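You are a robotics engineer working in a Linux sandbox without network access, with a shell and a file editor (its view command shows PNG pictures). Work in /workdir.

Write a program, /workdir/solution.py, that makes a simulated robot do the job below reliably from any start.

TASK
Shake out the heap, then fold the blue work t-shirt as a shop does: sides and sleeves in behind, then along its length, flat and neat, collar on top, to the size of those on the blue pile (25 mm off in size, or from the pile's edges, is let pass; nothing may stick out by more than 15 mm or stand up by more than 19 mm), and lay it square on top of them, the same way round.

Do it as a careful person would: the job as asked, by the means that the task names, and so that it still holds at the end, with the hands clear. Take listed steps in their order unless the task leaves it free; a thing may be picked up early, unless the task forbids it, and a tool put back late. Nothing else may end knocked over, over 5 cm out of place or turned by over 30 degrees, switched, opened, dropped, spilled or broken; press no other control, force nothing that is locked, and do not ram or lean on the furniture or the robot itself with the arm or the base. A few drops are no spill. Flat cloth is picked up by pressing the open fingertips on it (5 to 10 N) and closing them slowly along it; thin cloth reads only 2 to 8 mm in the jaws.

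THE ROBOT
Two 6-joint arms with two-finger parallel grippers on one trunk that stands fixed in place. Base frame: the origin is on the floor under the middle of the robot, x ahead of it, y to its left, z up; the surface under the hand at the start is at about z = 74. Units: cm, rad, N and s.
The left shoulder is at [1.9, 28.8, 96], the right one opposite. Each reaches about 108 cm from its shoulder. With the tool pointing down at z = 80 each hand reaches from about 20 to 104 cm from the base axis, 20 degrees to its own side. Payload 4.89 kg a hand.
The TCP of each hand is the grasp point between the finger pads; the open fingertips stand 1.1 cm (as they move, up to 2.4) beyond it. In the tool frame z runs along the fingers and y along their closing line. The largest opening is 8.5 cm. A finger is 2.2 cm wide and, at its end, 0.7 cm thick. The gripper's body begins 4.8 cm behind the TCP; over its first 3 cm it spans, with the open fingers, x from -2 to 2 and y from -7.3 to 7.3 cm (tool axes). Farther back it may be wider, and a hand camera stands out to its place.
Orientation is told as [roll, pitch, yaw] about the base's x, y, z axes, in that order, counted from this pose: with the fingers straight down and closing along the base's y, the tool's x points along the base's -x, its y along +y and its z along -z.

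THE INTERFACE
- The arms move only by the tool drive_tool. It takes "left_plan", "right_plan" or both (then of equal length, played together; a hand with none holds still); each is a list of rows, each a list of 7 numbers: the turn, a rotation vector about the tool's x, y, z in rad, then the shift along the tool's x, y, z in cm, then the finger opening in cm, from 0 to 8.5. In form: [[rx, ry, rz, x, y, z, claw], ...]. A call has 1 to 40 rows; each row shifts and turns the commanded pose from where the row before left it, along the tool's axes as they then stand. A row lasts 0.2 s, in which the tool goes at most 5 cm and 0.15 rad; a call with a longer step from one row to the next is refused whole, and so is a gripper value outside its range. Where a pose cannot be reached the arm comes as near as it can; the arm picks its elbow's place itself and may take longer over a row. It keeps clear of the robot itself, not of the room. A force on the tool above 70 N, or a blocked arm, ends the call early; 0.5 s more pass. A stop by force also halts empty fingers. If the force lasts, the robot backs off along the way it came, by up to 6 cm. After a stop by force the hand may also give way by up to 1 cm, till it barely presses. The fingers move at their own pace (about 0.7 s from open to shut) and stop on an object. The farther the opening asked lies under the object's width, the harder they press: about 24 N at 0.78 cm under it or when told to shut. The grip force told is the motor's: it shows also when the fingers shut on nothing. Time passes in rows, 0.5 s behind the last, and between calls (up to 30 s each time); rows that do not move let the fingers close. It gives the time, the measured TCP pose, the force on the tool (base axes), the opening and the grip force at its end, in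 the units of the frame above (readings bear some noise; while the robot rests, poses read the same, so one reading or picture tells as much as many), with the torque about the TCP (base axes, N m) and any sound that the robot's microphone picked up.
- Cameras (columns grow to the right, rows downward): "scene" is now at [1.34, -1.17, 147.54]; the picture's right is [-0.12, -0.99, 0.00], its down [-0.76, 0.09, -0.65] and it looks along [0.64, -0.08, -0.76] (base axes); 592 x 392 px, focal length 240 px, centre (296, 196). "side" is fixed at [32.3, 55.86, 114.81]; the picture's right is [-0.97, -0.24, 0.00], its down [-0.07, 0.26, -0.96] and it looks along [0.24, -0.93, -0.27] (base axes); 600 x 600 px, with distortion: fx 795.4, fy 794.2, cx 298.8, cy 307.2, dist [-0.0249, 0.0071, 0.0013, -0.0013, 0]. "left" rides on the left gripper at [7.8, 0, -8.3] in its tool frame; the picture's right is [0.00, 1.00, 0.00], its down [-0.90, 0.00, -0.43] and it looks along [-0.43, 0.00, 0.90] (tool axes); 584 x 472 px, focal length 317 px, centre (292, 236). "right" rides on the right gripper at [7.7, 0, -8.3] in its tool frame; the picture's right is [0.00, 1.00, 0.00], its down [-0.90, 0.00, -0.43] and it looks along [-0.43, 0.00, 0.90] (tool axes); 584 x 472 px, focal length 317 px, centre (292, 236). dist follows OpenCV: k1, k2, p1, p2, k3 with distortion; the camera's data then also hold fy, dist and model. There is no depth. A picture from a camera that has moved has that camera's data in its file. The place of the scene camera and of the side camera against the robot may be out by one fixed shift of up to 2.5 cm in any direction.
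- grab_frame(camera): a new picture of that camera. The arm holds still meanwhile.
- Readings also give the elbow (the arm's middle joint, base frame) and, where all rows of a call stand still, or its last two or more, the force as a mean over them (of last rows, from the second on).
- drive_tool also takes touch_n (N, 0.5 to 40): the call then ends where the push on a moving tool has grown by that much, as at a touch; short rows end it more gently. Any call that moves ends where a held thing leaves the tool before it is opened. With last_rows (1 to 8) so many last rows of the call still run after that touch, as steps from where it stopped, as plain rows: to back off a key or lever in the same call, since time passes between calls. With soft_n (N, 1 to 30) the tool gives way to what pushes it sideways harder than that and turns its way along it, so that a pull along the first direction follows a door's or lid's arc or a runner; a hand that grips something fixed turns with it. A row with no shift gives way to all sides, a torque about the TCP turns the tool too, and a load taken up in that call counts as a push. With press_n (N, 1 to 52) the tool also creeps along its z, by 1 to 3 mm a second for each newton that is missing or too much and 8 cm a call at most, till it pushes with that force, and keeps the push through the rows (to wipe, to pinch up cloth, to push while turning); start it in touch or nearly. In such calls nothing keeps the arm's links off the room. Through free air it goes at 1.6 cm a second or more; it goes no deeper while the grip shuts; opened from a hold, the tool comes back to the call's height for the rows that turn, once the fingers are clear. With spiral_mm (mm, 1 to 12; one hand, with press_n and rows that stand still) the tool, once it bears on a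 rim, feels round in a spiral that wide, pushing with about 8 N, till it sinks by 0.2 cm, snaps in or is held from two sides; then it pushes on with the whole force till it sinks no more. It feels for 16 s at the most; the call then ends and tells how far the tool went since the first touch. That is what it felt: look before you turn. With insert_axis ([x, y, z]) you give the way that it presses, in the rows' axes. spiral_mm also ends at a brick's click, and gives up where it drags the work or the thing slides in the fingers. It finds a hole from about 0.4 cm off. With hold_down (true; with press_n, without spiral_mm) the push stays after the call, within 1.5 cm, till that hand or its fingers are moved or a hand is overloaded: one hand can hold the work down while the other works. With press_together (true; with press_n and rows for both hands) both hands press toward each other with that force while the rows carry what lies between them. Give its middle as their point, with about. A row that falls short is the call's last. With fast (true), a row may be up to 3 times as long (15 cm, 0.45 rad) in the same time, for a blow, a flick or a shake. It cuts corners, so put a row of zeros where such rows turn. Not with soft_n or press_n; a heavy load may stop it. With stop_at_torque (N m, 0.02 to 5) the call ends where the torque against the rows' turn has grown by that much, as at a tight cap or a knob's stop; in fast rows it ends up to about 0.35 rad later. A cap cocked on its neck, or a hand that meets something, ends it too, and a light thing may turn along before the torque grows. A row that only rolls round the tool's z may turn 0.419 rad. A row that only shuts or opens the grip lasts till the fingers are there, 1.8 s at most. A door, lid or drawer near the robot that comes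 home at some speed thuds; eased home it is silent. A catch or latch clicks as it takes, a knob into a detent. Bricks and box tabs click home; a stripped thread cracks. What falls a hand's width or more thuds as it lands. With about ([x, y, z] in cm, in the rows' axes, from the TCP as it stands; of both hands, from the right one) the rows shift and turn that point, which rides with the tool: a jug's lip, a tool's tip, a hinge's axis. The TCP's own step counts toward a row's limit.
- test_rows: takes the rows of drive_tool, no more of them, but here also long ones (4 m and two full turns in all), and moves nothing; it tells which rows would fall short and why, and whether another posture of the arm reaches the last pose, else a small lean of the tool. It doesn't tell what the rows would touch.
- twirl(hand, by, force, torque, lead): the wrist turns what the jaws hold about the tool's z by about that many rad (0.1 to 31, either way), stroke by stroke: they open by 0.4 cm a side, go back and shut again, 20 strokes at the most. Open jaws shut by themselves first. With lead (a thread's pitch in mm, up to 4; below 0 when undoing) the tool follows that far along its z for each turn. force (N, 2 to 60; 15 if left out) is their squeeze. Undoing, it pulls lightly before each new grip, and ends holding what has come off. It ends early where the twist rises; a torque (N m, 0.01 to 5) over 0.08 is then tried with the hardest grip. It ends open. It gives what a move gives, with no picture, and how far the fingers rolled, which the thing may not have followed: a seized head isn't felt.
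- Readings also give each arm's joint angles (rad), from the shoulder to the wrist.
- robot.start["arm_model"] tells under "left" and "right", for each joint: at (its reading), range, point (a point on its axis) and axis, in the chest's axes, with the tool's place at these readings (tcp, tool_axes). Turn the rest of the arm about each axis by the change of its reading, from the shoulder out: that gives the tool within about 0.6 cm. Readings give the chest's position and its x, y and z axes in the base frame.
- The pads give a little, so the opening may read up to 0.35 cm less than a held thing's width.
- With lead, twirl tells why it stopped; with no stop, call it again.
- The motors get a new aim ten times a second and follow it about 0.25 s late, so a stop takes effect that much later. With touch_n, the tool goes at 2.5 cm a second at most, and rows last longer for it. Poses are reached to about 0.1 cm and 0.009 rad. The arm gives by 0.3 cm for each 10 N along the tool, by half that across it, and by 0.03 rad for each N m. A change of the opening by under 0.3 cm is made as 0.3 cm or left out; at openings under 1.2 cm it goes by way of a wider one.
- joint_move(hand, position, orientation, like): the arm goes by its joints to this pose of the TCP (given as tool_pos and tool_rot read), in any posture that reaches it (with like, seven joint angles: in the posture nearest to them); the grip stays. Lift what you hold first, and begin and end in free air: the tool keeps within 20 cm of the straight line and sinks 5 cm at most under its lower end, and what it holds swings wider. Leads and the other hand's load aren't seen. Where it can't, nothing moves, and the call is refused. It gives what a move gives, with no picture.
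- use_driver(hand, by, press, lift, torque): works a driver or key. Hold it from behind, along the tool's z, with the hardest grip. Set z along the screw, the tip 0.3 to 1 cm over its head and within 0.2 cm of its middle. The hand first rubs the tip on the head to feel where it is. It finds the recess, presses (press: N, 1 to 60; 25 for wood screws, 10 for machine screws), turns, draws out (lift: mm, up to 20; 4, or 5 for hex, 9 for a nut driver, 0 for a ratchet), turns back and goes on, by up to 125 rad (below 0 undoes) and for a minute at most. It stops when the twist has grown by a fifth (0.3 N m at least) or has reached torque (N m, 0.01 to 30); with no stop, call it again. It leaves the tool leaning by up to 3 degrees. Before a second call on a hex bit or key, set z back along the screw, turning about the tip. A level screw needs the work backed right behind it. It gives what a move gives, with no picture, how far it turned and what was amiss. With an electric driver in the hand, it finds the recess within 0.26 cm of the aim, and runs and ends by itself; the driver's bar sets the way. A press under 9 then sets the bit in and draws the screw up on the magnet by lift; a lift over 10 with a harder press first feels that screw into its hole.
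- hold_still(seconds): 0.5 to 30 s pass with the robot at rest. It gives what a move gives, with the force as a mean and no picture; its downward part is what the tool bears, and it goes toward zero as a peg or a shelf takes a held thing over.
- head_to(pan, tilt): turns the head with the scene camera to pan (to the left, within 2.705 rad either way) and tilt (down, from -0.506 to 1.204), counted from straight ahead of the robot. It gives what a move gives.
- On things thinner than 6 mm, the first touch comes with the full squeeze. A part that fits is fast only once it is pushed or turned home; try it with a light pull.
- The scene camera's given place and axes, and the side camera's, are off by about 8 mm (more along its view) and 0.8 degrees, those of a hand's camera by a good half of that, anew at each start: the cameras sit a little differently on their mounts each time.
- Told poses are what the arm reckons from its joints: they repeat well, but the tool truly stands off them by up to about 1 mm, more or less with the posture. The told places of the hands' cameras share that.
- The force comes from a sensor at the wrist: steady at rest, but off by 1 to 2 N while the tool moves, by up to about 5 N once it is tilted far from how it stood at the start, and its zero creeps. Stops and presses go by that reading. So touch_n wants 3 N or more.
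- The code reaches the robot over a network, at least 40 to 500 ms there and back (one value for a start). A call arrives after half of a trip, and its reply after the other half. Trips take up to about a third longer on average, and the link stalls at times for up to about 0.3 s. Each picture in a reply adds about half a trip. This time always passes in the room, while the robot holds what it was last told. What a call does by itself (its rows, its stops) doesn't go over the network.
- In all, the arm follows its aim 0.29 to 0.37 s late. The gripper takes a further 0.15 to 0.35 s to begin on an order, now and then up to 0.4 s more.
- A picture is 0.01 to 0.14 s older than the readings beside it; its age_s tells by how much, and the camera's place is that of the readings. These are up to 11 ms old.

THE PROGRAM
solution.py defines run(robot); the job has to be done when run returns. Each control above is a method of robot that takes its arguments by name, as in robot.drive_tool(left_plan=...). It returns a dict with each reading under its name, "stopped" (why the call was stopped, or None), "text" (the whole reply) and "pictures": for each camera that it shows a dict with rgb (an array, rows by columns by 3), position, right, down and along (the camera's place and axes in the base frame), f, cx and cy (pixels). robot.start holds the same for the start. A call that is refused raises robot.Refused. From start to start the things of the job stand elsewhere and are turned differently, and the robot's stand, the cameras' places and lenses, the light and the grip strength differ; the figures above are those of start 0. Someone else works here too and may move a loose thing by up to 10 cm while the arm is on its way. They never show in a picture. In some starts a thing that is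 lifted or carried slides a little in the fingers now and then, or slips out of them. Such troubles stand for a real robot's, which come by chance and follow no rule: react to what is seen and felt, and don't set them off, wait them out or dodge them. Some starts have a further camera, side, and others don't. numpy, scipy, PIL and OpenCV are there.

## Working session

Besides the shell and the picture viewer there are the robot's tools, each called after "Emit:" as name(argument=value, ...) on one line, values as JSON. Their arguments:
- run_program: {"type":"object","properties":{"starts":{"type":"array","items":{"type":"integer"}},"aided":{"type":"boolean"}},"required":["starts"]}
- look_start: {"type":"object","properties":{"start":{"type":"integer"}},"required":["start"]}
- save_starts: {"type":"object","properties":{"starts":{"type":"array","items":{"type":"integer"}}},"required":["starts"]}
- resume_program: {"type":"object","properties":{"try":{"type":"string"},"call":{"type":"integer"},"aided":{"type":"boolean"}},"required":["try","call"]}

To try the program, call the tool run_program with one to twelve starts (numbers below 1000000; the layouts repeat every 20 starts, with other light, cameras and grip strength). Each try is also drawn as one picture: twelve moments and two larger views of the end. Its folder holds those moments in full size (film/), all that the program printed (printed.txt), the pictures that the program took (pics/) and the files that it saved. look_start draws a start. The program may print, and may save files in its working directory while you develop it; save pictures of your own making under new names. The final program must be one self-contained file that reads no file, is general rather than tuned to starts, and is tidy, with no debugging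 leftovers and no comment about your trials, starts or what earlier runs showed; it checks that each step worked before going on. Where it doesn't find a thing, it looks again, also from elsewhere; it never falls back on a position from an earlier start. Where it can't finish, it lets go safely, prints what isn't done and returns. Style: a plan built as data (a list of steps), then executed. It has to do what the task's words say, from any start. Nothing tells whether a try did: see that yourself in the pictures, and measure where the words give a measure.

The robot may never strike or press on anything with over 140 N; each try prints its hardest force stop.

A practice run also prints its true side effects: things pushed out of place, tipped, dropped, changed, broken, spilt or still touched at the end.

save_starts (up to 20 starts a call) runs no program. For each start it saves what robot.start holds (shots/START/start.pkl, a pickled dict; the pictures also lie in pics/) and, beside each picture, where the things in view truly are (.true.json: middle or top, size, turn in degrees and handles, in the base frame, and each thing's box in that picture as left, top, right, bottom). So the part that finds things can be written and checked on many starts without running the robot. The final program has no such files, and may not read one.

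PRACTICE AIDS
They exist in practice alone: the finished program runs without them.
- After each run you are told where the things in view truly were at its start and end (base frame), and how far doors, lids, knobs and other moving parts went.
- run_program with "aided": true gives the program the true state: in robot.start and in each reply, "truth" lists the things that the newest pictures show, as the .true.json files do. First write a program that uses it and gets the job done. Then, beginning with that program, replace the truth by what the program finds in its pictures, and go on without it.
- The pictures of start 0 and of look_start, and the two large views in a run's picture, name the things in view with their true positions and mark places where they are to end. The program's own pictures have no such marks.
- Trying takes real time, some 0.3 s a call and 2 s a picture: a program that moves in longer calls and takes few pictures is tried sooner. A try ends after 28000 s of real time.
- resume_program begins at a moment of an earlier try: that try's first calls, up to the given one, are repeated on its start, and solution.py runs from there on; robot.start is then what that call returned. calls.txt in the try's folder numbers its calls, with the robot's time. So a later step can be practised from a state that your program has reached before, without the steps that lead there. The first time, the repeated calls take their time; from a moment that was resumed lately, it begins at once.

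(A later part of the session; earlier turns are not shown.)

View /workdir/tmp/m0.png

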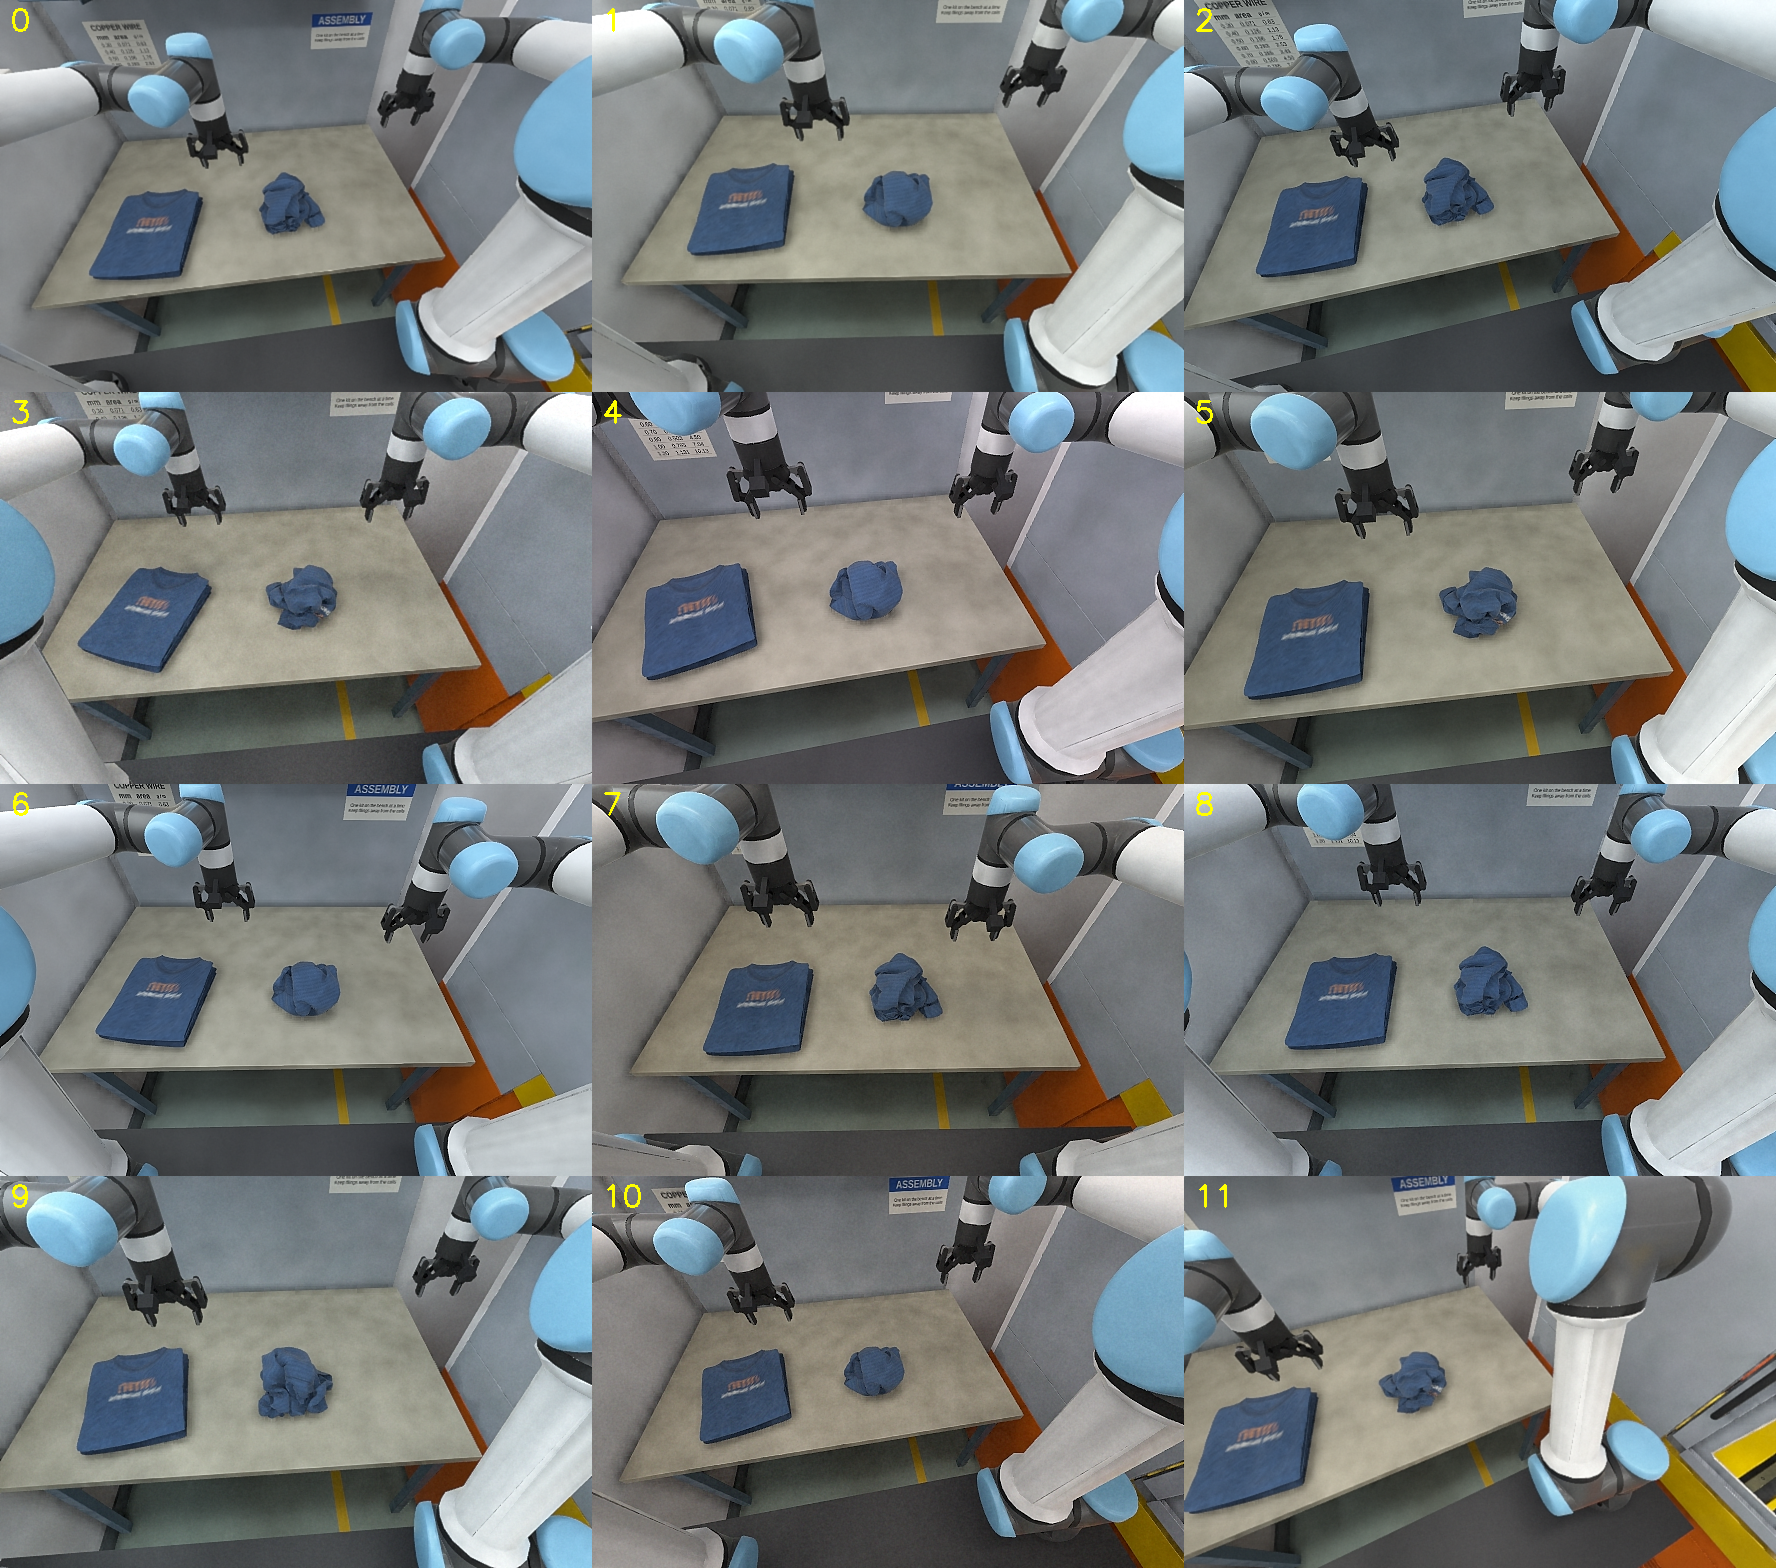

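View /workdir/tmp/m1.png

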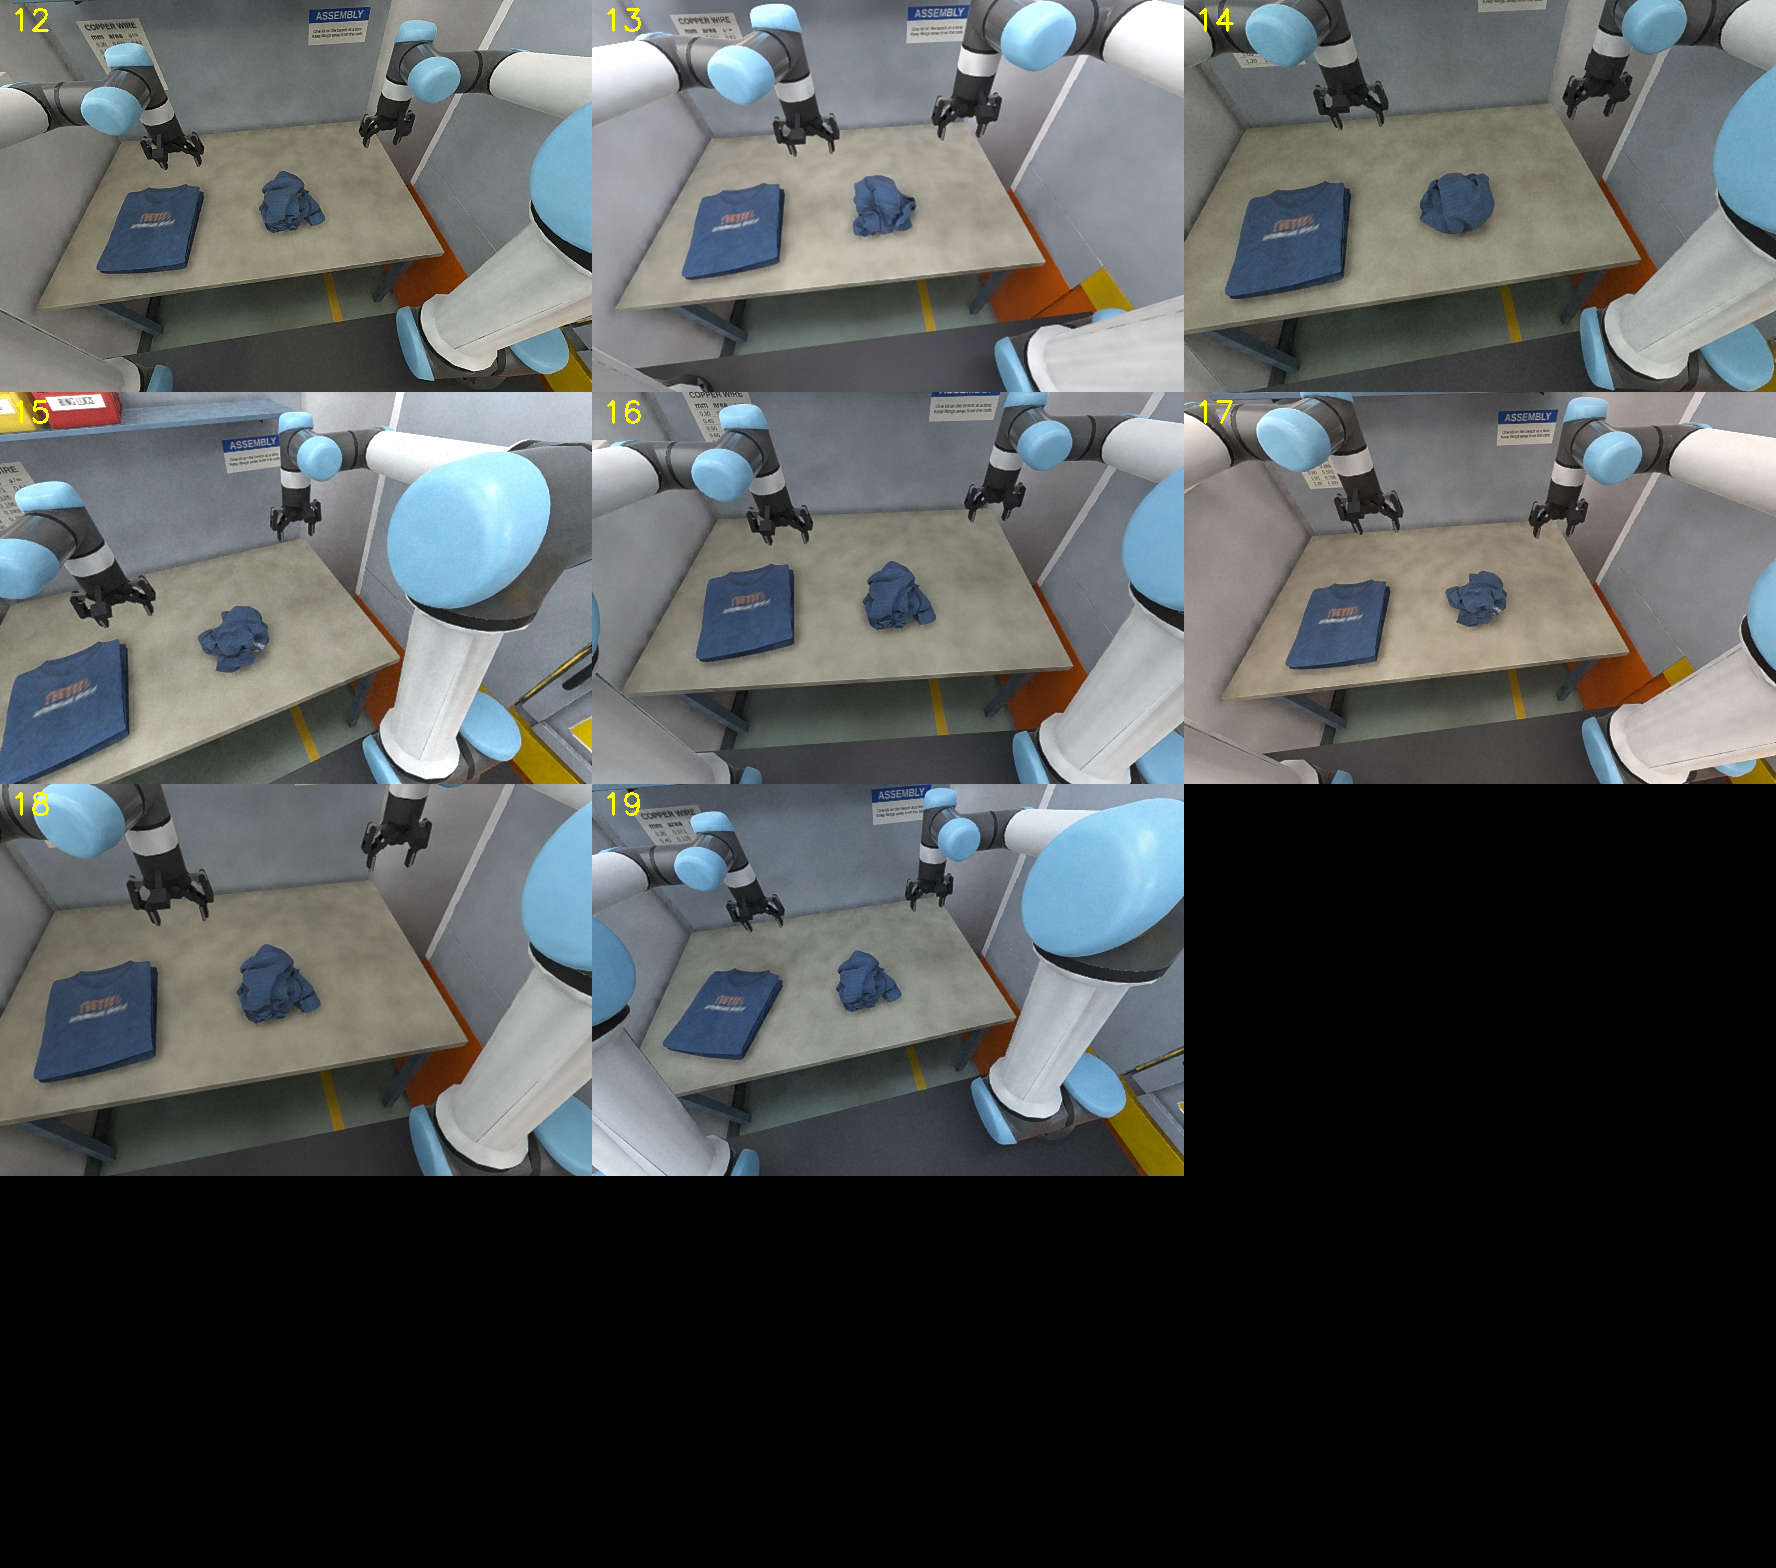

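View /workdir/tmp/top.png

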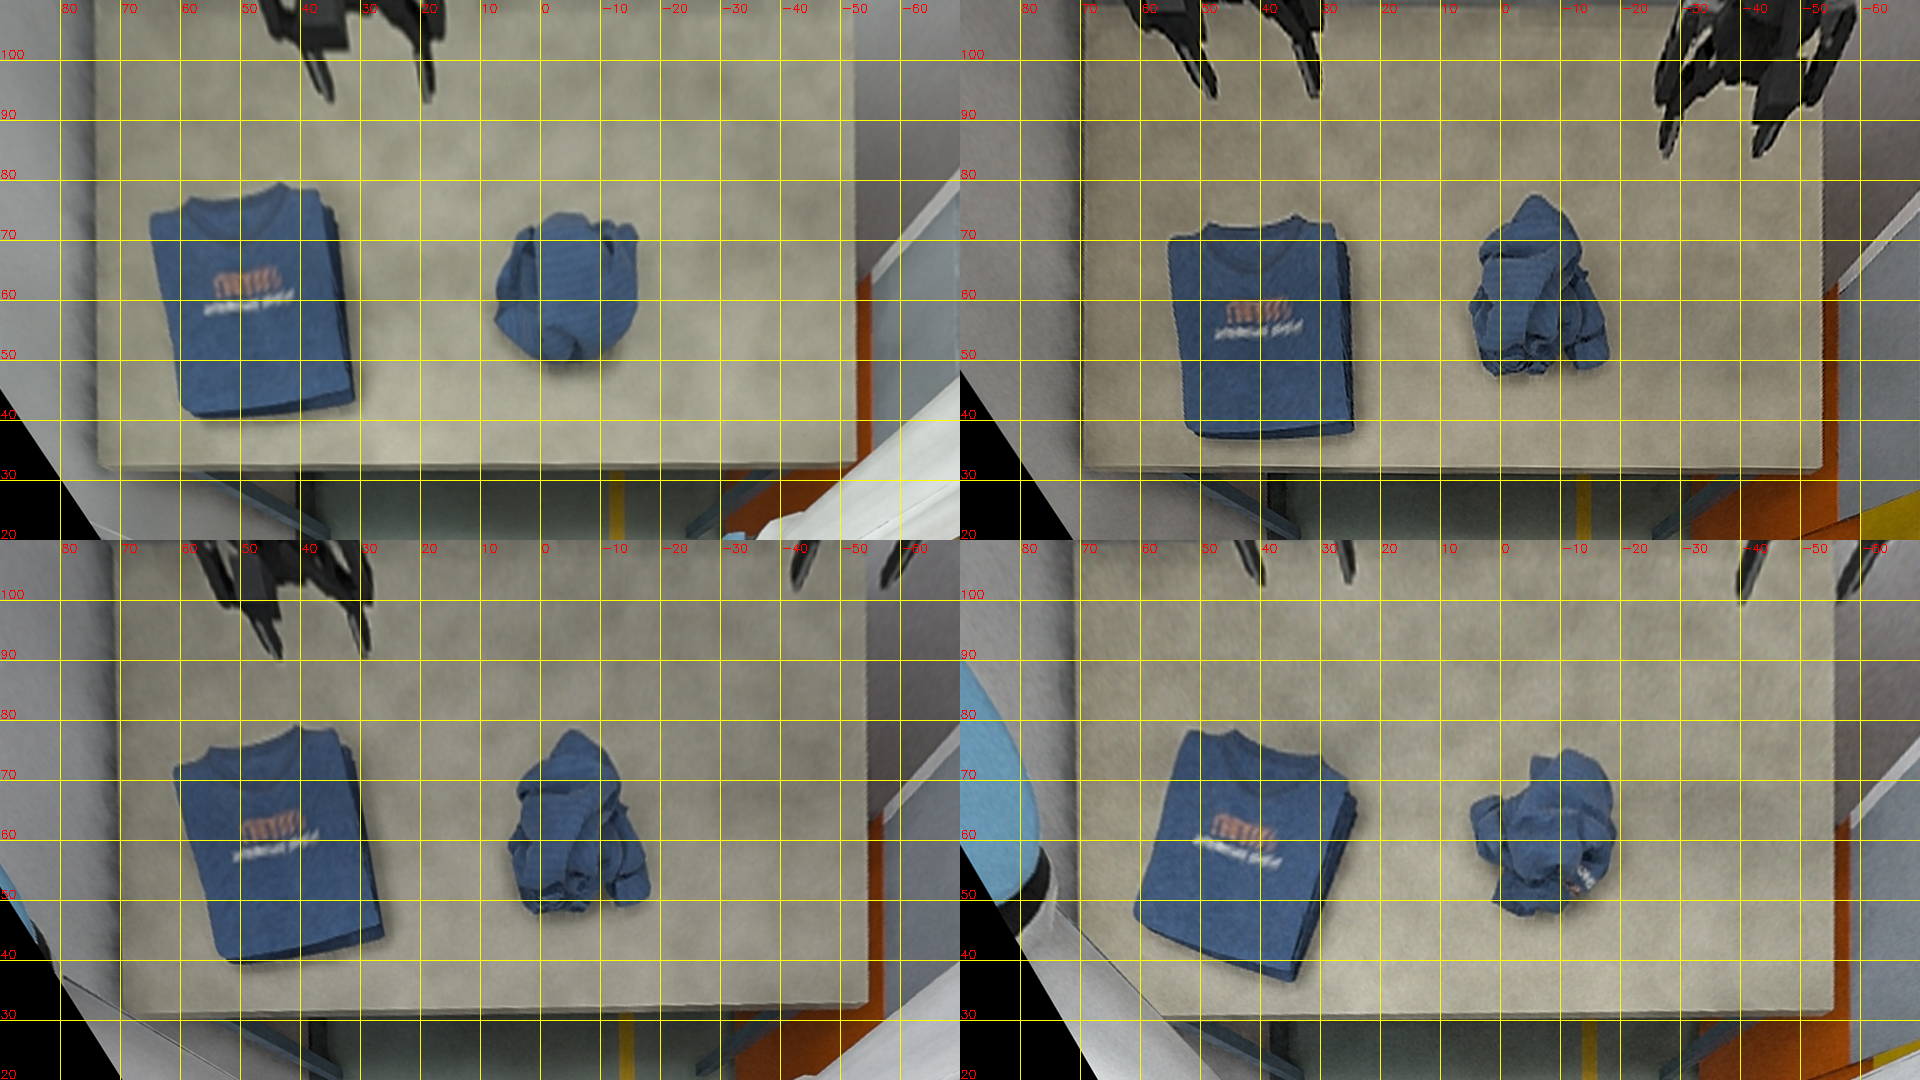

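```bash
cd /workdir; mkdir -p dev; cat > dev/lib0.py <<'E'
import time, pickle
import numpy as np, cv2
from scipy.spatial.transform import Rotation as Rot, Slerp
R0=np.diag([-1.,1,-1])
H=('left','right')
def rot(roll=0,pitch=0,yaw=0): return Rot.from_euler('xyz',[roll,pitch,yaw]).as_matrix()@R0
class Bot:
    def __init__(s,robot):
        s.r=robot; s.last=robot.start; s.claw={h:(8.5 if robot.start[h+'_grip_width']>8 else (0 if robot.start[h+'_grip_width']<1.2 else robot.start[h+'_grip_width'])) for h in H}; s.t0=time.time(); s.n=0
    def pos(s,h): return np.array(s.last[h+'_tool_pos'],float)
    def R(s,h): return rot(*s.last[h+'_tool_rot'])
    def call(s,name,**k):
        t=time.time(); o=getattr(s.r,name)(**k); s.n+=1
        if 'left_tool_pos' in o: s.last=o
        L=s.last
        print(f"#{s.n} {name} t={L['t']} real={time.time()-t:.1f} stop={o.get('stopped')} pics={list(o.get('pictures') or [])}", *[f"| {h[0]} {L[h+'_tool_pos']} {L[h+'_tool_rot']} w={L[h+'_grip_width']} F={L[h+'_wrist_force']}" for h in H],flush=True)
        return o
    def rows(s,h,poses):
        p,R=s.pos(h),s.R(h); out=[]
        for q,Q,c in poses:
            out.append([*Rot.from_matrix(R.T@Q).as_rotvec(),*(R.T@(q-p)),c]); p,R=q,Q
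        if poses: s.claw[h]=poses[-1][2]
        return [[float(v) for v in r] for r in out]
    def path(s,ways,step=4.5,turn=0.14,**k):
        """ways: list of dict hand->(pos,R,claw), optional 'n'"""
        hs=[h for h in H if any(h in w for w in ways)]
        cur={h:(s.pos(h),s.R(h),s.claw[h]) for h in hs}; seq={h:[] for h in hs}
        for w in ways:
            tg={}
            for h in hs:
                v=list(w.get(h,()))+[None]*3
                tg[h]=(cur[h][0] if v[0] is None else np.array(v[0],float),cur[h][1] if v[1] is None else v[1],cur[h][2] if v[2] is None else v[2])
            n=max([w.get('n',1)]+[int(np.ceil(max(np.linalg.norm(tg[h][0]-cur[h][0])/w.get('step',step),Rot.from_matrix(cur[h][1].T@tg[h][1]).magnitude()/turn)-1e-6)) for h in hs])
            for h in hs:
                rv=Rot.from_matrix(cur[h][1].T@tg[h][1]).as_rotvec()
                for i in range(1,n+1):
                    f=i/n; seq[h].append((cur[h][0]+f*(tg[h][0]-cur[h][0]),cur[h][1]@Rot.from_rotvec(rv*f).as_matrix(),cur[h][2]+(f if w.get('slow') else 1)*(tg[h][2]-cur[h][2])))
            cur=tg
        N=len(seq[hs[0]]); o=None
        for i in range(0,N,40):
            o=s.call('drive_tool',**{h+'_plan':s.rows(h,seq[h][i:i+40]) for h in hs},**k)
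            if o['stopped']: break
        return o
    def go(s,left=None,right=None,n=1,slow=False,**k):
        w={'n':n,'slow':slow}
        if left is not None: w['left']=left
        if right is not None: w['right']=right
        return s.path([w],**k)
    def pic(s,cam,name=None):
        o=s.call('grab_frame',camera=cam); p=o['pictures'][cam]
        if name: pickle.dump({'pic':p,'truth':o.get('truth'),'state':{k:v for k,v in s.last.items() if k not in('pictures','text')}},open(name+'.pkl','wb'))
        for t in (o.get('truth') or []):
            if isinstance(t,dict) and t.get('name','').startswith('blue'): print('   TRUTH',t)
        return p
E
cat dev/lib0.py > solution.py; cat >> solution.py <<'E'
def run(robot):
    b=Bot(robot)
    print(type(robot),[a for a in dir(robot) if not a.startswith('_')])
    print(robot.start.get('truth'))
    o=b.call('head_to',pan=0.0,tilt=0.85); print(o['text'])
    o=b.go(left=([50,40,115],rot()),right=([59,-6,95],rot()));print(o['text'])
    o=b.go(right=([59,-6,80],),touch_n=5);print(o['text'])
    o=b.go(right=(None,None,0));print(o['text'])
    o=b.go(right=([55,-6,150],));print(o['text'])
    o=b.call('hold_still',seconds=2);print(o['text'])
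    b.pic('scene','a')
    o=b.call('head_to',pan=0.0,tilt=0.5)
    b.pic('scene','b')
E
```

```text
(no output)
```

Emit:
run_program(starts=[0], aided=true)

```text
start 0: the program ran to its end; ended at 22 s after 9 calls; force stops 0; side effects: ws shirt is still touched; picture: runs/002_start0/film.png
truly, at the start (base frame, cm): blue work t-shirt middle [58.4, -4.5, 78.1], its own corners (two of the hem, then the upper outer ends) [[48.9, -5.8, 74.9], [59.2, -2.3, 74.1], [49.8, -15.2, 74.8], [50.8, 1.9, 74.1]], the middle of its top edge [69.0, -8.0, 74.4], 12% lying open; folded work t-shirt middle [55.9, 43.6, 76.9], turned -93.0 degrees; folded work t-shirt middle [56.4, 42.4, 74.9], turned -95.0 degrees
truly, at the end (base frame, cm): blue work t-shirt middle [54.6, -4.6, 122.9], its own corners (two of the hem, then the upper outer ends) [[43.8, -10.2, 116.7], [54.0, -7.3, 124.8], [52.7, -8.4, 109.4], [46.6, -1.1, 103.7]], the middle of its top edge [57.3, -2.0, 103.3], 9% lying open; folded work t-shirt middle [55.9, 43.6, 76.9], turned -93.0 degrees; folded work t-shirt middle [56.4, 42.4, 74.9], turned -95.0 degrees
t by 4.6 cm and 0.0 rad)
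right joints allow a turn about the tool's z of: [2.618, -3.316]
chest position: [0.0, -0.02, 95.98]
chest axes: [[1.0, 0.0, 0.0], [0.0, 1.0, 0.0], [0.0, 0.0, 1.0]]
head pan, tilt: [0.0, 0.852]
#6 hold_still t=20.9 real=27.5 stop=None pics=[] | l [49.96, 39.96, 114.98] [0.0, 0.002, -0.002] w=8.52 F=[0.2, -0.3, 0.2] | r [55.78, -6.1, 136.62] [0.002, -0.005, 0.002] w=1.36 F=[-0.1, -0.1, -1.4]
t: 20.9
left_tool_pos: [49.96, 39.96, 114.98]
left_tool_rot: [0.0, 0.002, -0.002]
left_wrist_force: [0.2, -0.3, 0.2]
left_mean force: [-0.13, -0.44, -0.1]
left_ft_torque: [0.03, 0.03, 0.01]
left_grip_width: 8.52
left_gripper_force: 0.1
left_joint angles: [-0.262, -0.171, 0.0, 1.709, 1.536, 1.571, -0.264]
left_elbow: [-0.79, 39.42, 137.9]
right_tool_pos: [55.78, -6.1, 136.62]
right_tool_rot: [0.002, -0.005, 0.002]
right_wrist_force: [-0.1, -0.1, -1.4]
right_mean force: [0.0, -0.02, -1.4]
right_ft_torque: [0.0, -0.03, 0.0]
right_grip_width: 1.36
right_gripper_force: 21.4
right_joint angles: [0.405, 0.646, 0.0, 0.019, 0.67, 1.573, 0.405]
right_elbow: [29.2, -31.29, 129.89]
chest position: [0.0, -0.02, 95.98]
chest axes: [[1.0, 0.0, 0.0], [0.0, 1.0, 0.0], [0.0, 0.0, 1.0]]
head pan, tilt: [0.0, 0.852]
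#7 grab_frame t=20.9 real=1.6 stop=None pics=['scene'] | l [49.96, 39.96, 114.98] [0.0, 0.002, -0.002] w=8.52 F=[0.2, -0.3, 0.2] | r [55.78, -6.1, 136.62] [0.002, -0.005, 0.002] w=1.36 F=[-0.1, -0.1, -1.4]
   TRUTH {'name': 'blue work t-shirt', 'centre': [54.6, -4.6, 122.9], 'corners': [[65.0, -5.1, 133.3], [55.5, 5.5, 104.2], [43.4, -5.2, 116.5], [50.1, -13.3, 127.4]], 'top_z': 139.9, 'own_corners': [[43.8, -10.2, 116.8], [54.0, -7.3, 124.8], [52.7, -8.5, 109.4], [46.5, -1.2, 103.7]], 'lies_open': 0.09, 'neck': [57.3, -2.1, 103.3]}
#8 head_to t=22.2 real=14.7 stop=None pics=[] | l [49.96, 39.96, 114.98] [0.0, 0.002, -0.002] w=8.52 F=[0.2, -0.4, 0.1] | r [55.78, -6.1, 136.62] [0.002, -0.005, 0.002] w=1.36 F=[0.1, -0.1, -1.5]
#9 grab_frame t=22.2 real=1.7 stop=None pics=['scene'] | l [49.96, 39.96, 114.98] [0.0, 0.002, -0.002] w=8.52 F=[0.2, -0.4, 0.1] | r [55.78, -6.1, 136.62] [0.002, -0.005, 0.002] w=1.36 F=[0.1, -0.1, -1.5]
   TRUTH {'name': 'blue work t-shirt', 'centre': [54.7, -4.6, 122.9], 'corners': [[65.0, -5.1, 133.3], [55.5, 5.6, 104.3], [43.4, -5.2, 116.5], [50.1, -13.3, 127.4]], 'top_z': 139.9, 'own_corners': [[43.8, -10.2, 116.7], [54.0, -7.3, 124.8], [52.7, -8.4, 109.4], [46.6, -1.1, 103.6]], 'lies_open': 0.09, 'neck': [57.4, -2.0, 103.3]}
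```

```bash
cd /workdir; ls -R runs/002_start0 | head -60; cat runs/002_start0/calls.txt; head -c 7000 runs/002_start0/printed.txt
```

```text
runs/002_start0:
a.pkl
b.pkl
calls.txt
film
film.png
pics
printed.txt
solution.py

runs/002_start0/film:
00_0s.png
01_0s.png
02_10s.png
03_10s.png
04_18s.png
05_18s.png
06_21s.png
07_21s.png
08_22s.png
09_22s.png
10_22s.png
11_22s.png

runs/002_start0/pics:
000_left.json
000_left.png
000_right.json
000_right.png
000_scene.json
000_scene.png
000_side.json
000_side.png
009_scene.json
009_scene.png
011_scene.json
011_scene.png
1 1.2 s head_to
2 3.5 s drive_tool
3 10.2 s drive_tool
4 14.7 s drive_tool
5 18.3 s drive_tool
6 20.9 s hold_still
7 20.9 s grab_frame
8 22.2 s head_to
9 22.3 s grab_frame
<class '__main__.Robot'> ['Refused', 'start']
[{'name': 'blue work t-shirt', 'centre': [58.4, -4.5, 78.1], 'corners': [[68.7, -11.6, 74.9], [64.9, 3.9, 79.8], [48.3, 1.8, 74.8], [50.9, -17.5, 74.9]], 'top_z': 87.1, 'own_corners': [[48.9, -5.8, 74.9], [59.2, -2.3, 74.1], [49.8, -15.2, 74.8], [50.8, 1.9, 74.1]], 'lies_open': 0.12, 'neck': [69.0, -8.0, 74.4]}, {'name': 'folded work t-shirt', 'centre': [55.9, 43.6, 76.9], 'size': [28.6, 37.2, 2.0], 'yaw': -93.0, 'tilt': 0, 'foot_top_z': [76.0, 77.9]}, {'name': 'folded work t-shirt', 'centre': [56.4, 42.4, 74.9], 'size': [28.6, 37.2, 2.0], 'yaw': -95.0, 'tilt': 0, 'foot_top_z': [73.6, 76.2]}]
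#1 head_to t=1.2 real=1.1 stop=None pics=[] | l [54.58, 12.7, 103.79] [0.002, 0.0, -0.002] w=8.52 F=[-0.2, -0.2, -0.4] | r [61.33, -39.05, 108.09] [-0.002, -0.002, 0.002] w=8.52 F=[0.1, 0.1, -0.1]
t: 1.2
left_tool_pos: [54.58, 12.7, 103.79]
left_tool_rot: [0.002, 0.0, -0.002]
left_wrist_force: [-0.2, -0.2, -0.4]
left_ft_torque: [0.02, -0.03, 0.0]
left_grip_width: 8.52
left_gripper_force: 0.1
left_joint angles: [0.304, 0.171, 0.0, 1.655, 1.824, 1.571, 0.304]
left_elbow: [12.68, 39.2, 137.9]
right_tool_pos: [61.33, -39.05, 108.09]
right_tool_rot: [-0.002, -0.002, 0.002]
right_wrist_force: [0.1, 0.1, -0.1]
right_ft_torque: [0.0, 0.0, 0.0]
right_grip_width: 8.52
right_gripper_force: 0.0
right_joint angles: [-0.19, 0.117, 0.0, 1.606, 1.724, 1.573, -0.192]
right_elbow: [11.0, -42.3, 138.2]
chest position: [0.0, -0.02, 95.98]
chest axes: [[1.0, 0.0, 0.0], [0.0, 1.0, 0.0], [0.0, 0.0, 1.0]]
head pan, tilt: [-0.002, 0.852]
#2 drive_tool t=3.5 real=2.6 stop=None pics=[] | l [49.95, 39.97, 114.98] [-0.002, 0.0, -0.002] w=8.52 F=[-0.4, 0.0, -0.8] | r [58.96, -5.97, 95.01] [-0.005, 0.0, 0.002] w=8.52 F=[0.0, -0.2, 0.2]
t: 3.5
left_tool_pos: [49.95, 39.97, 114.98]
left_tool_rot: [-0.002, 0.0, -0.002]
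left_wrist_force: [-0.4, 0.0, -0.8]
left_ft_torque: [0.01, -0.05, 0.02]
left_grip_width: 8.52
left_gripper_force: 0.0
left_joint angles: [-0.264, -0.171, 0.0, 1.709, 1.538, 1.569, -0.265]
left_elbow: [-0.79, 39.42, 137.9]
right_tool_pos: [58.96, -5.97, 95.01]
right_tool_rot: [-0.005, 0.0, 0.002]
right_wrist_force: [0.0, -0.2, 0.2]
right_ft_torque: [0.03, -0.02, 0.01]
right_grip_width: 8.52
right_gripper_force: 0.0
right_joint angles: [0.387, 0.407, 0.0, 1.58, 1.984, 1.576, 0.387]
right_elbow: [21.29, -35.01, 135.02]
left joints allow a turn about the tool's z of: [2.793, -3.316]
right joints allow a turn about the tool's z of: [2.618, -3.316]
chest position: [0.0, -0.01, 95.98]
chest axes: [[1.0, 0.0002, 0.0], [-0.0002, 1.0, -0.0001], [0.0, 0.0001, 1.0]]
head pan, tilt: [0.0, 0.852]
#3 drive_tool t=10.2 real=31.9 stop=None pics=[] | l [49.96, 39.96, 114.98] [0.0, 0.002, -0.002] w=8.52 F=[-0.5, -0.3, -0.3] | r [59.01, -5.97, 80.01] [0.0, -0.002, 0.002] w=8.52 F=[0.3, -0.2, 1.0]
t: 10.2
left_tool_pos: [49.96, 39.96, 114.98]
left_tool_rot: [0.0, 0.002, -0.002]
left_wrist_force: [-0.5, -0.3, -0.3]
left_ft_torque: [0.05, -0.07, 0.01]
left_grip_width: 8.52
left_gripper_force: 0.1
left_joint angles: [-0.262, -0.171, 0.0, 1.709, 1.536, 1.571, -0.264]
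left_elbow: [-0.79, 39.42, 137.9]
right_tool_pos: [59.01, -5.97, 80.01]
right_tool_rot: [0.0, -0.002, 0.002]
right_wrist_force: [0.3, -0.2, 1.0]
right_ft_torque: [0.08, 0.02, 0.0]
right_grip_width: 8.52
right_gripper_force: 0.4
right_joint angles: [0.387, 0.602, 0.0, 1.723, 2.325, 1.573, 0.386]
right_elbow: [28.0, -32.29, 130.99]
right joints allow a turn about the tool's z of: [2.618, -3.316]
chest position: [0.0, -0.02, 95.98]
chest axes: [[1.0, 0.0, 0.0], [0.0, 1.0, 0.0], [0.0, 0.0, 1.0]]
head pan, tilt: [0.0, 0.852]
#4 drive_tool t=14.7 real=70.6 stop=None pics=[] | l [49.96, 39.96, 114.98] [0.0, 0.002, -0.002] w=8.52 F=[-0.4, -0.2, -0.3] | r [58.99, -5.97, 80.01] [0.0, -0.002, 0.002] w=1.4 F=[0.3, -0.3, 1.8]
t: 14.7
left_tool_pos: [49.96, 39.96, 114.98]
left_tool_rot: [0.0, 0.002, -0.002]
left_wrist_force: [-0.4, -0.2, -0.3]
left_mean force: [-0.33, -0.38, -0.13]
left_ft_torque: [0.03, -0.05, 0.03]
left_grip_width: 8.52
left_gripper_force: 0.1
left_joint angles: [-0.262, -0.171, 0.0, 1.709, 1.536, 1.571, -0.264]
left_elbow: [-0.79, 39.42, 137.9]
right_tool_pos: [58.99, -5.97, 80.01]
right_tool_rot: [0.0, -0.002, 0.002]
right_wrist_force: [0.3, -0.3, 1.8]
right_mean force: [0.32, -0.27, 1.32]
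right_ft_torque: [0.11, 0.05, 0.01]
right_grip_width: 1.4
right_gripper_force: 22.7
right_joint angles: [0.386, 0.6, 0.0, 1.724, 2.327, 1.571, 0.386]
right_elbow: [28.0, -32.29, 131.1]
right joints allow a turn about the tool's z of: [2.618, -3.316]
chest position: [0.0, -0.02, 95.98]
chest axes: [[1.0, 0.0, 0.0], [0.0, 1.0, 0.0], [0.0, 0.0, 1.0]]
head pan, tilt: [0.0, 0.852]
#5 drive_tool t=18.3 real=52.2 stop=None pics=[] | l [49.96, 39.97, 114.99] [0.0, 0.0, -0.002] w=8.52 F=[0.2, -0.6, -0.6] | r [55.76, -6.1, 136.62] [0.002, -0.005, 0.002] w=1.36 F=[0.1, -0.1, -1.3]
t: 18.3
left_tool_pos: [49.96, 39.97, 114.99]
left_tool_rot: [0.0, 0.0, -0.002]
left_wrist_force: [0.2, -0.6, -0.6]
left_ft_torque: [0.09, 0.02, 0.02]
left_grip_width: 8.52
left_gripper_force: 0.1
left_joint angles: [-0.264, -0.171, 0.0, 1.709, 1.536, 1.571, -0.264]
left_elbow: [-0.79, 39.42, 137.9]
right_tool_pos: [55.76, -6.1, 136.62]
right_tool_rot: [0.002, -0.005, 0.002]
right_wrist_force: [0.1, -0.1, -1.3]
right_ft_torque: [0.0, 0.01, -0.01]
right_grip_width: 1.36
right_gripper_force: 21.4
right_joint angles: [0.405, 0.646, 0.0, 0.019, 0.67, 1.573, 0.405]
right_elbow: [29.2, -31.29, 129.89]
right hand out of reach, approached as far as the arm can: row 14 (row 14: joint 3 at its end (1 is at the shoulder); short by 4.6 cm and 0.0 rad)
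right joints allow a turn about the tool's z of: [2.618, -3.316]
chest position: [0.0, -0.02, 95.98]
chest axes: [[1.0, 0.0, 0.0], [0.0, 1.0, 0.0], [0.0, 0.0, 1.0]]
head pan, tilt: [0.0, 0.852]
#6 hold_still t=20.9 real=27.5 stop=None pics=[] | l [49.96, 39.96, 114.98] [0.0, 0.002, -0.002] w=8.52 F=[0.2, -0.3, 0.2] | r [55.78, -6.1, 136.62] [0.002, -0.005, 0.002] w=1.36 F=[-0.1, -0.1, -1.4]
t: 20.9
left_tool_pos: [49.96, 39.96, 114.98]
left_tool_rot: [0.0, 0.002, -0.002]
left_wrist_force: [0.2, -0.3, 0.2]
left_mean force: [-0.13, -0.44, -0.1]
left_ft_torque: [0.03, 0.03, 0.01]
left_grip_width: 8.52
left_gripper_force: 0.1
left_joint angles: [-0.262, -0.171, 0.0, 1.709, 1.536, 1.571, -0.264]
left_elbow: [-0.79, 39.42, 137.9]
right_tool_pos: [55.78, -6.1, 136.62]
right_tool_rot: [0.002, -0.005, 0.002]
right_wrist_force: [-0.1, -0.1, -1.4]
right_mean force: [0.0, -0.02, -1.4]
right_ft_torque: [0.0, -0.03, 0.0]
right_grip_width: 1.36
right_gripper_force: 21.4
right_joint angles: [0.405, 0.646, 0.0, 0.019, 0.67, 1.573, 0.405]
right_elbow: [29.2, -31.29, 129.89]
chest position: [0.0, -0.02, 95.98]
chest axes: [[1.0, 0.0, 0.0], [0.0, 1.0, 0.0], [0.0, 0.0, 1.0]]
head pan, tilt: [0.0, 0.852]
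#7 grab_frame t=20.9 real=1.6 stop=None pics=['scene'] | l [49.96, 39.96, 114.98] [0.0, 0.002, -0.002] w=8.52 F=[0.2, -0.3, 0.2] | r [55.78, 
```

View /workdir/runs/002_start0/film.png

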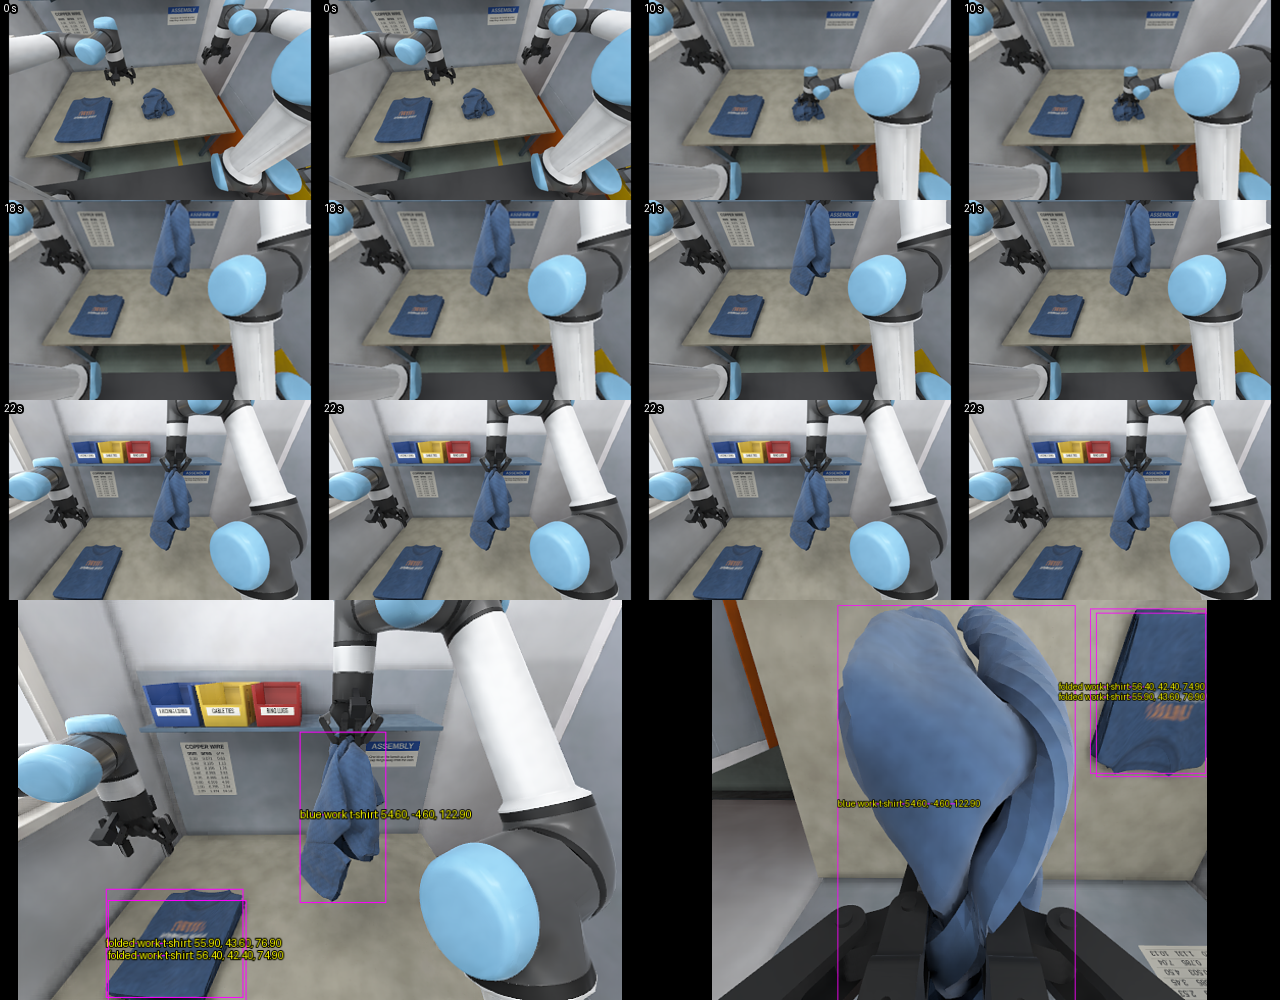

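```bash
cd /workdir; cat > dev/kin.py <<'E'
import numpy as np,pickle
from scipy.spatial.transform import Rotation as Rot
R0=np.diag([-1.,1,-1])
def rot(roll=0,pitch=0,yaw=0): return Rot.from_euler('xyz',[roll,pitch,yaw]).as_matrix()@R0
def rodr(a,t):
    K=np.array([[0,-a[2],a[1]],[a[2],0,-a[0]],[-a[1],a[0],0]]); return np.eye(3)+np.sin(t)*K+(1-np.cos(t))*K@K
class Arm:
    def __init__(s,m,chest=(0,0,96)):
        I=[0,1,3,4,5,6]
        s.q0=np.array(m['at'])[I]; s.rng=np.array(m['range'])[I]; s.pt=np.array(m['point'])[I]+chest; s.ax=np.array(m['axis'])[I]; s.ax/=np.linalg.norm(s.ax,axis=1)[:,None]
        s.tcp=np.array(m['tcp'])+chest; s.R=Rot.from_matrix(np.array(m['tool_axes']).T).as_matrix()
    def fk(s,q):
        R=np.eye(3); t=np.zeros(3); P=[];A=[]
        for i in range(6):
            p=R@s.pt[i]+t; a=R@s.ax[i]; P.append(p);A.append(a)
            M=rodr(a,q[i]-s.q0[i]); R=M@R; t=M@(t-p)+p
        return R@s.tcp+t,R@s.R,np.array(P),np.array(A)
    def ik(s,p,R,q,it=60):
        q=np.array(q,float)
        for _ in range(it):
            x,Q,P,A=s.fk(q); e=np.r_[p-x,30*Rot.from_matrix(R@Q.T).as_rotvec()]
            if np.abs(e).max()<.02: break
            J=np.vstack([np.cross(A,x-P).T,30*A.T])
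            d=J.T@np.linalg.solve(J@J.T+4*np.eye(6),e); d*=min(1,.3/np.abs(d).max())
            q=np.clip(q+d,s.rng[:,0],s.rng[:,1])
        return q,np.linalg.norm(e)
    def follow(s,poses,q=None):
        q=s.q0 if q is None else q; x,Q,_,_=s.fk(q); out=[]
        for p,R in poses:
            p=np.array(p,float); rv=Rot.from_matrix(Q.T@R).as_rotvec(); n=int(max(np.linalg.norm(p-x)/4,np.linalg.norm(rv)/.12))+1; w=0; m5=9
            for i in range(1,n+1):
                q,e=s.ik(x+(p-x)*i/n,Q@Rot.from_rotvec(rv*i/n).as_matrix(),q); w=max(w,e); m5=min(m5,abs(np.sin(q[4])))
            x,Q=p,R; out.append((q,w,m5))
        return out
am=pickle.load(open('/workdir/shots/0/start.pkl','rb'))['arm_model']
ARM={h:Arm(am[h]) for h in am}
E
cat > tmp/t1.py <<'E'
import sys; sys.path.insert(0,'dev')
from kin import *
np.set_printoptions(precision=2,suppress=True,linewidth=150)
a=ARM['right']
print(a.fk([0.405, 0.646, 0.019, 0.67, 1.573, 0.405])[0])
print('max z, right arm; tool pitched forward (in the arm plane)')
for pitch in (0,-.5,-1.0,-1.57,-2.0):
  for x,y in ((30,-10),(45,-10),(60,-10),(60,-35),(60,15),(75,-10),(90,-10),(100,-20)):
    yaw=np.arctan2(y+42,x-6)*0.7
    R=rot(0,pitch,yaw)
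    r=a.follow([((x,y,100),R)]+[((x,y,z),R) for z in range(102,200,2)])
    ok=[100+2*i for i,t in enumerate(r) if t[1]<.3]
    print((x,y),(ok[0],ok[-1]) if ok else None,end='  ')
  print('pitch',pitch)
import pickle,cv2
p=pickle.load(open('runs/002_start0/b.pkl','rb'))['pic']
cv2.imwrite('tmp/a.png',cv2.resize(p['rgb'][:,:,::-1],None,fx=2.5,fy=2.5,interpolation=cv2.INTER_CUBIC)); print({k:v for k,v in p.items() if k!='rgb'})
E
python3 tmp/t1.py
```

```text
[ 55.8   -6.14 136.63]
max z, right arm; tool pitched forward (in the arm plane)
(30, -10) (100, 148)  (45, -10) (100, 142)  (60, -10) (100, 134)  (60, -35) (100, 140)  (60, 15) (100, 118)  (75, -10) (100, 120)  (90, -10) None  (100, -20) None  pitch 0
(30, -10) (100, 158)  (45, -10) (100, 156)  (60, -10) (100, 150)  (60, -35) (100, 154)  (60, 15) (100, 136)  (75, -10) (100, 140)  (90, -10) (100, 124)  (100, -20) (100, 110)  pitch -0.5
(30, -10) (100, 172)  (45, -10) (100, 168)  (60, -10) (100, 164)  (60, -35) (100, 168)  (60, 15) (100, 154)  (75, -10) (100, 156)  (90, -10) (100, 142)  (100, -20) (100, 134)  pitch -1.0
(30, -10) (108, 186)  (45, -10) (102, 184)  (60, -10) (100, 178)  (60, -35) (100, 182)  (60, 15) (100, 166)  (75, -10) (100, 170)  (90, -10) (100, 156)  (100, -20) (100, 146)  pitch -1.57
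(30, -10) None  (45, -10) (120, 190)  (60, -10) (110, 184)  (60, -35) (118, 188)  (60, 15) (100, 170)  (75, -10) (100, 172)  (90, -10) (100, 154)  (100, -20) (100, 140)  pitch -2.0
{'position': array([  3.61,  -0.01, 151.69]), 'right': array([-0., -1.,  0.]), 'down': array([-0.48,  0.  , -0.88]), 'along': array([ 0.88, -0.  , -0.48]), 'f': 239.8, 'cx': 296.0, 'cy': 196.0, 'age_s': 0.026}
```

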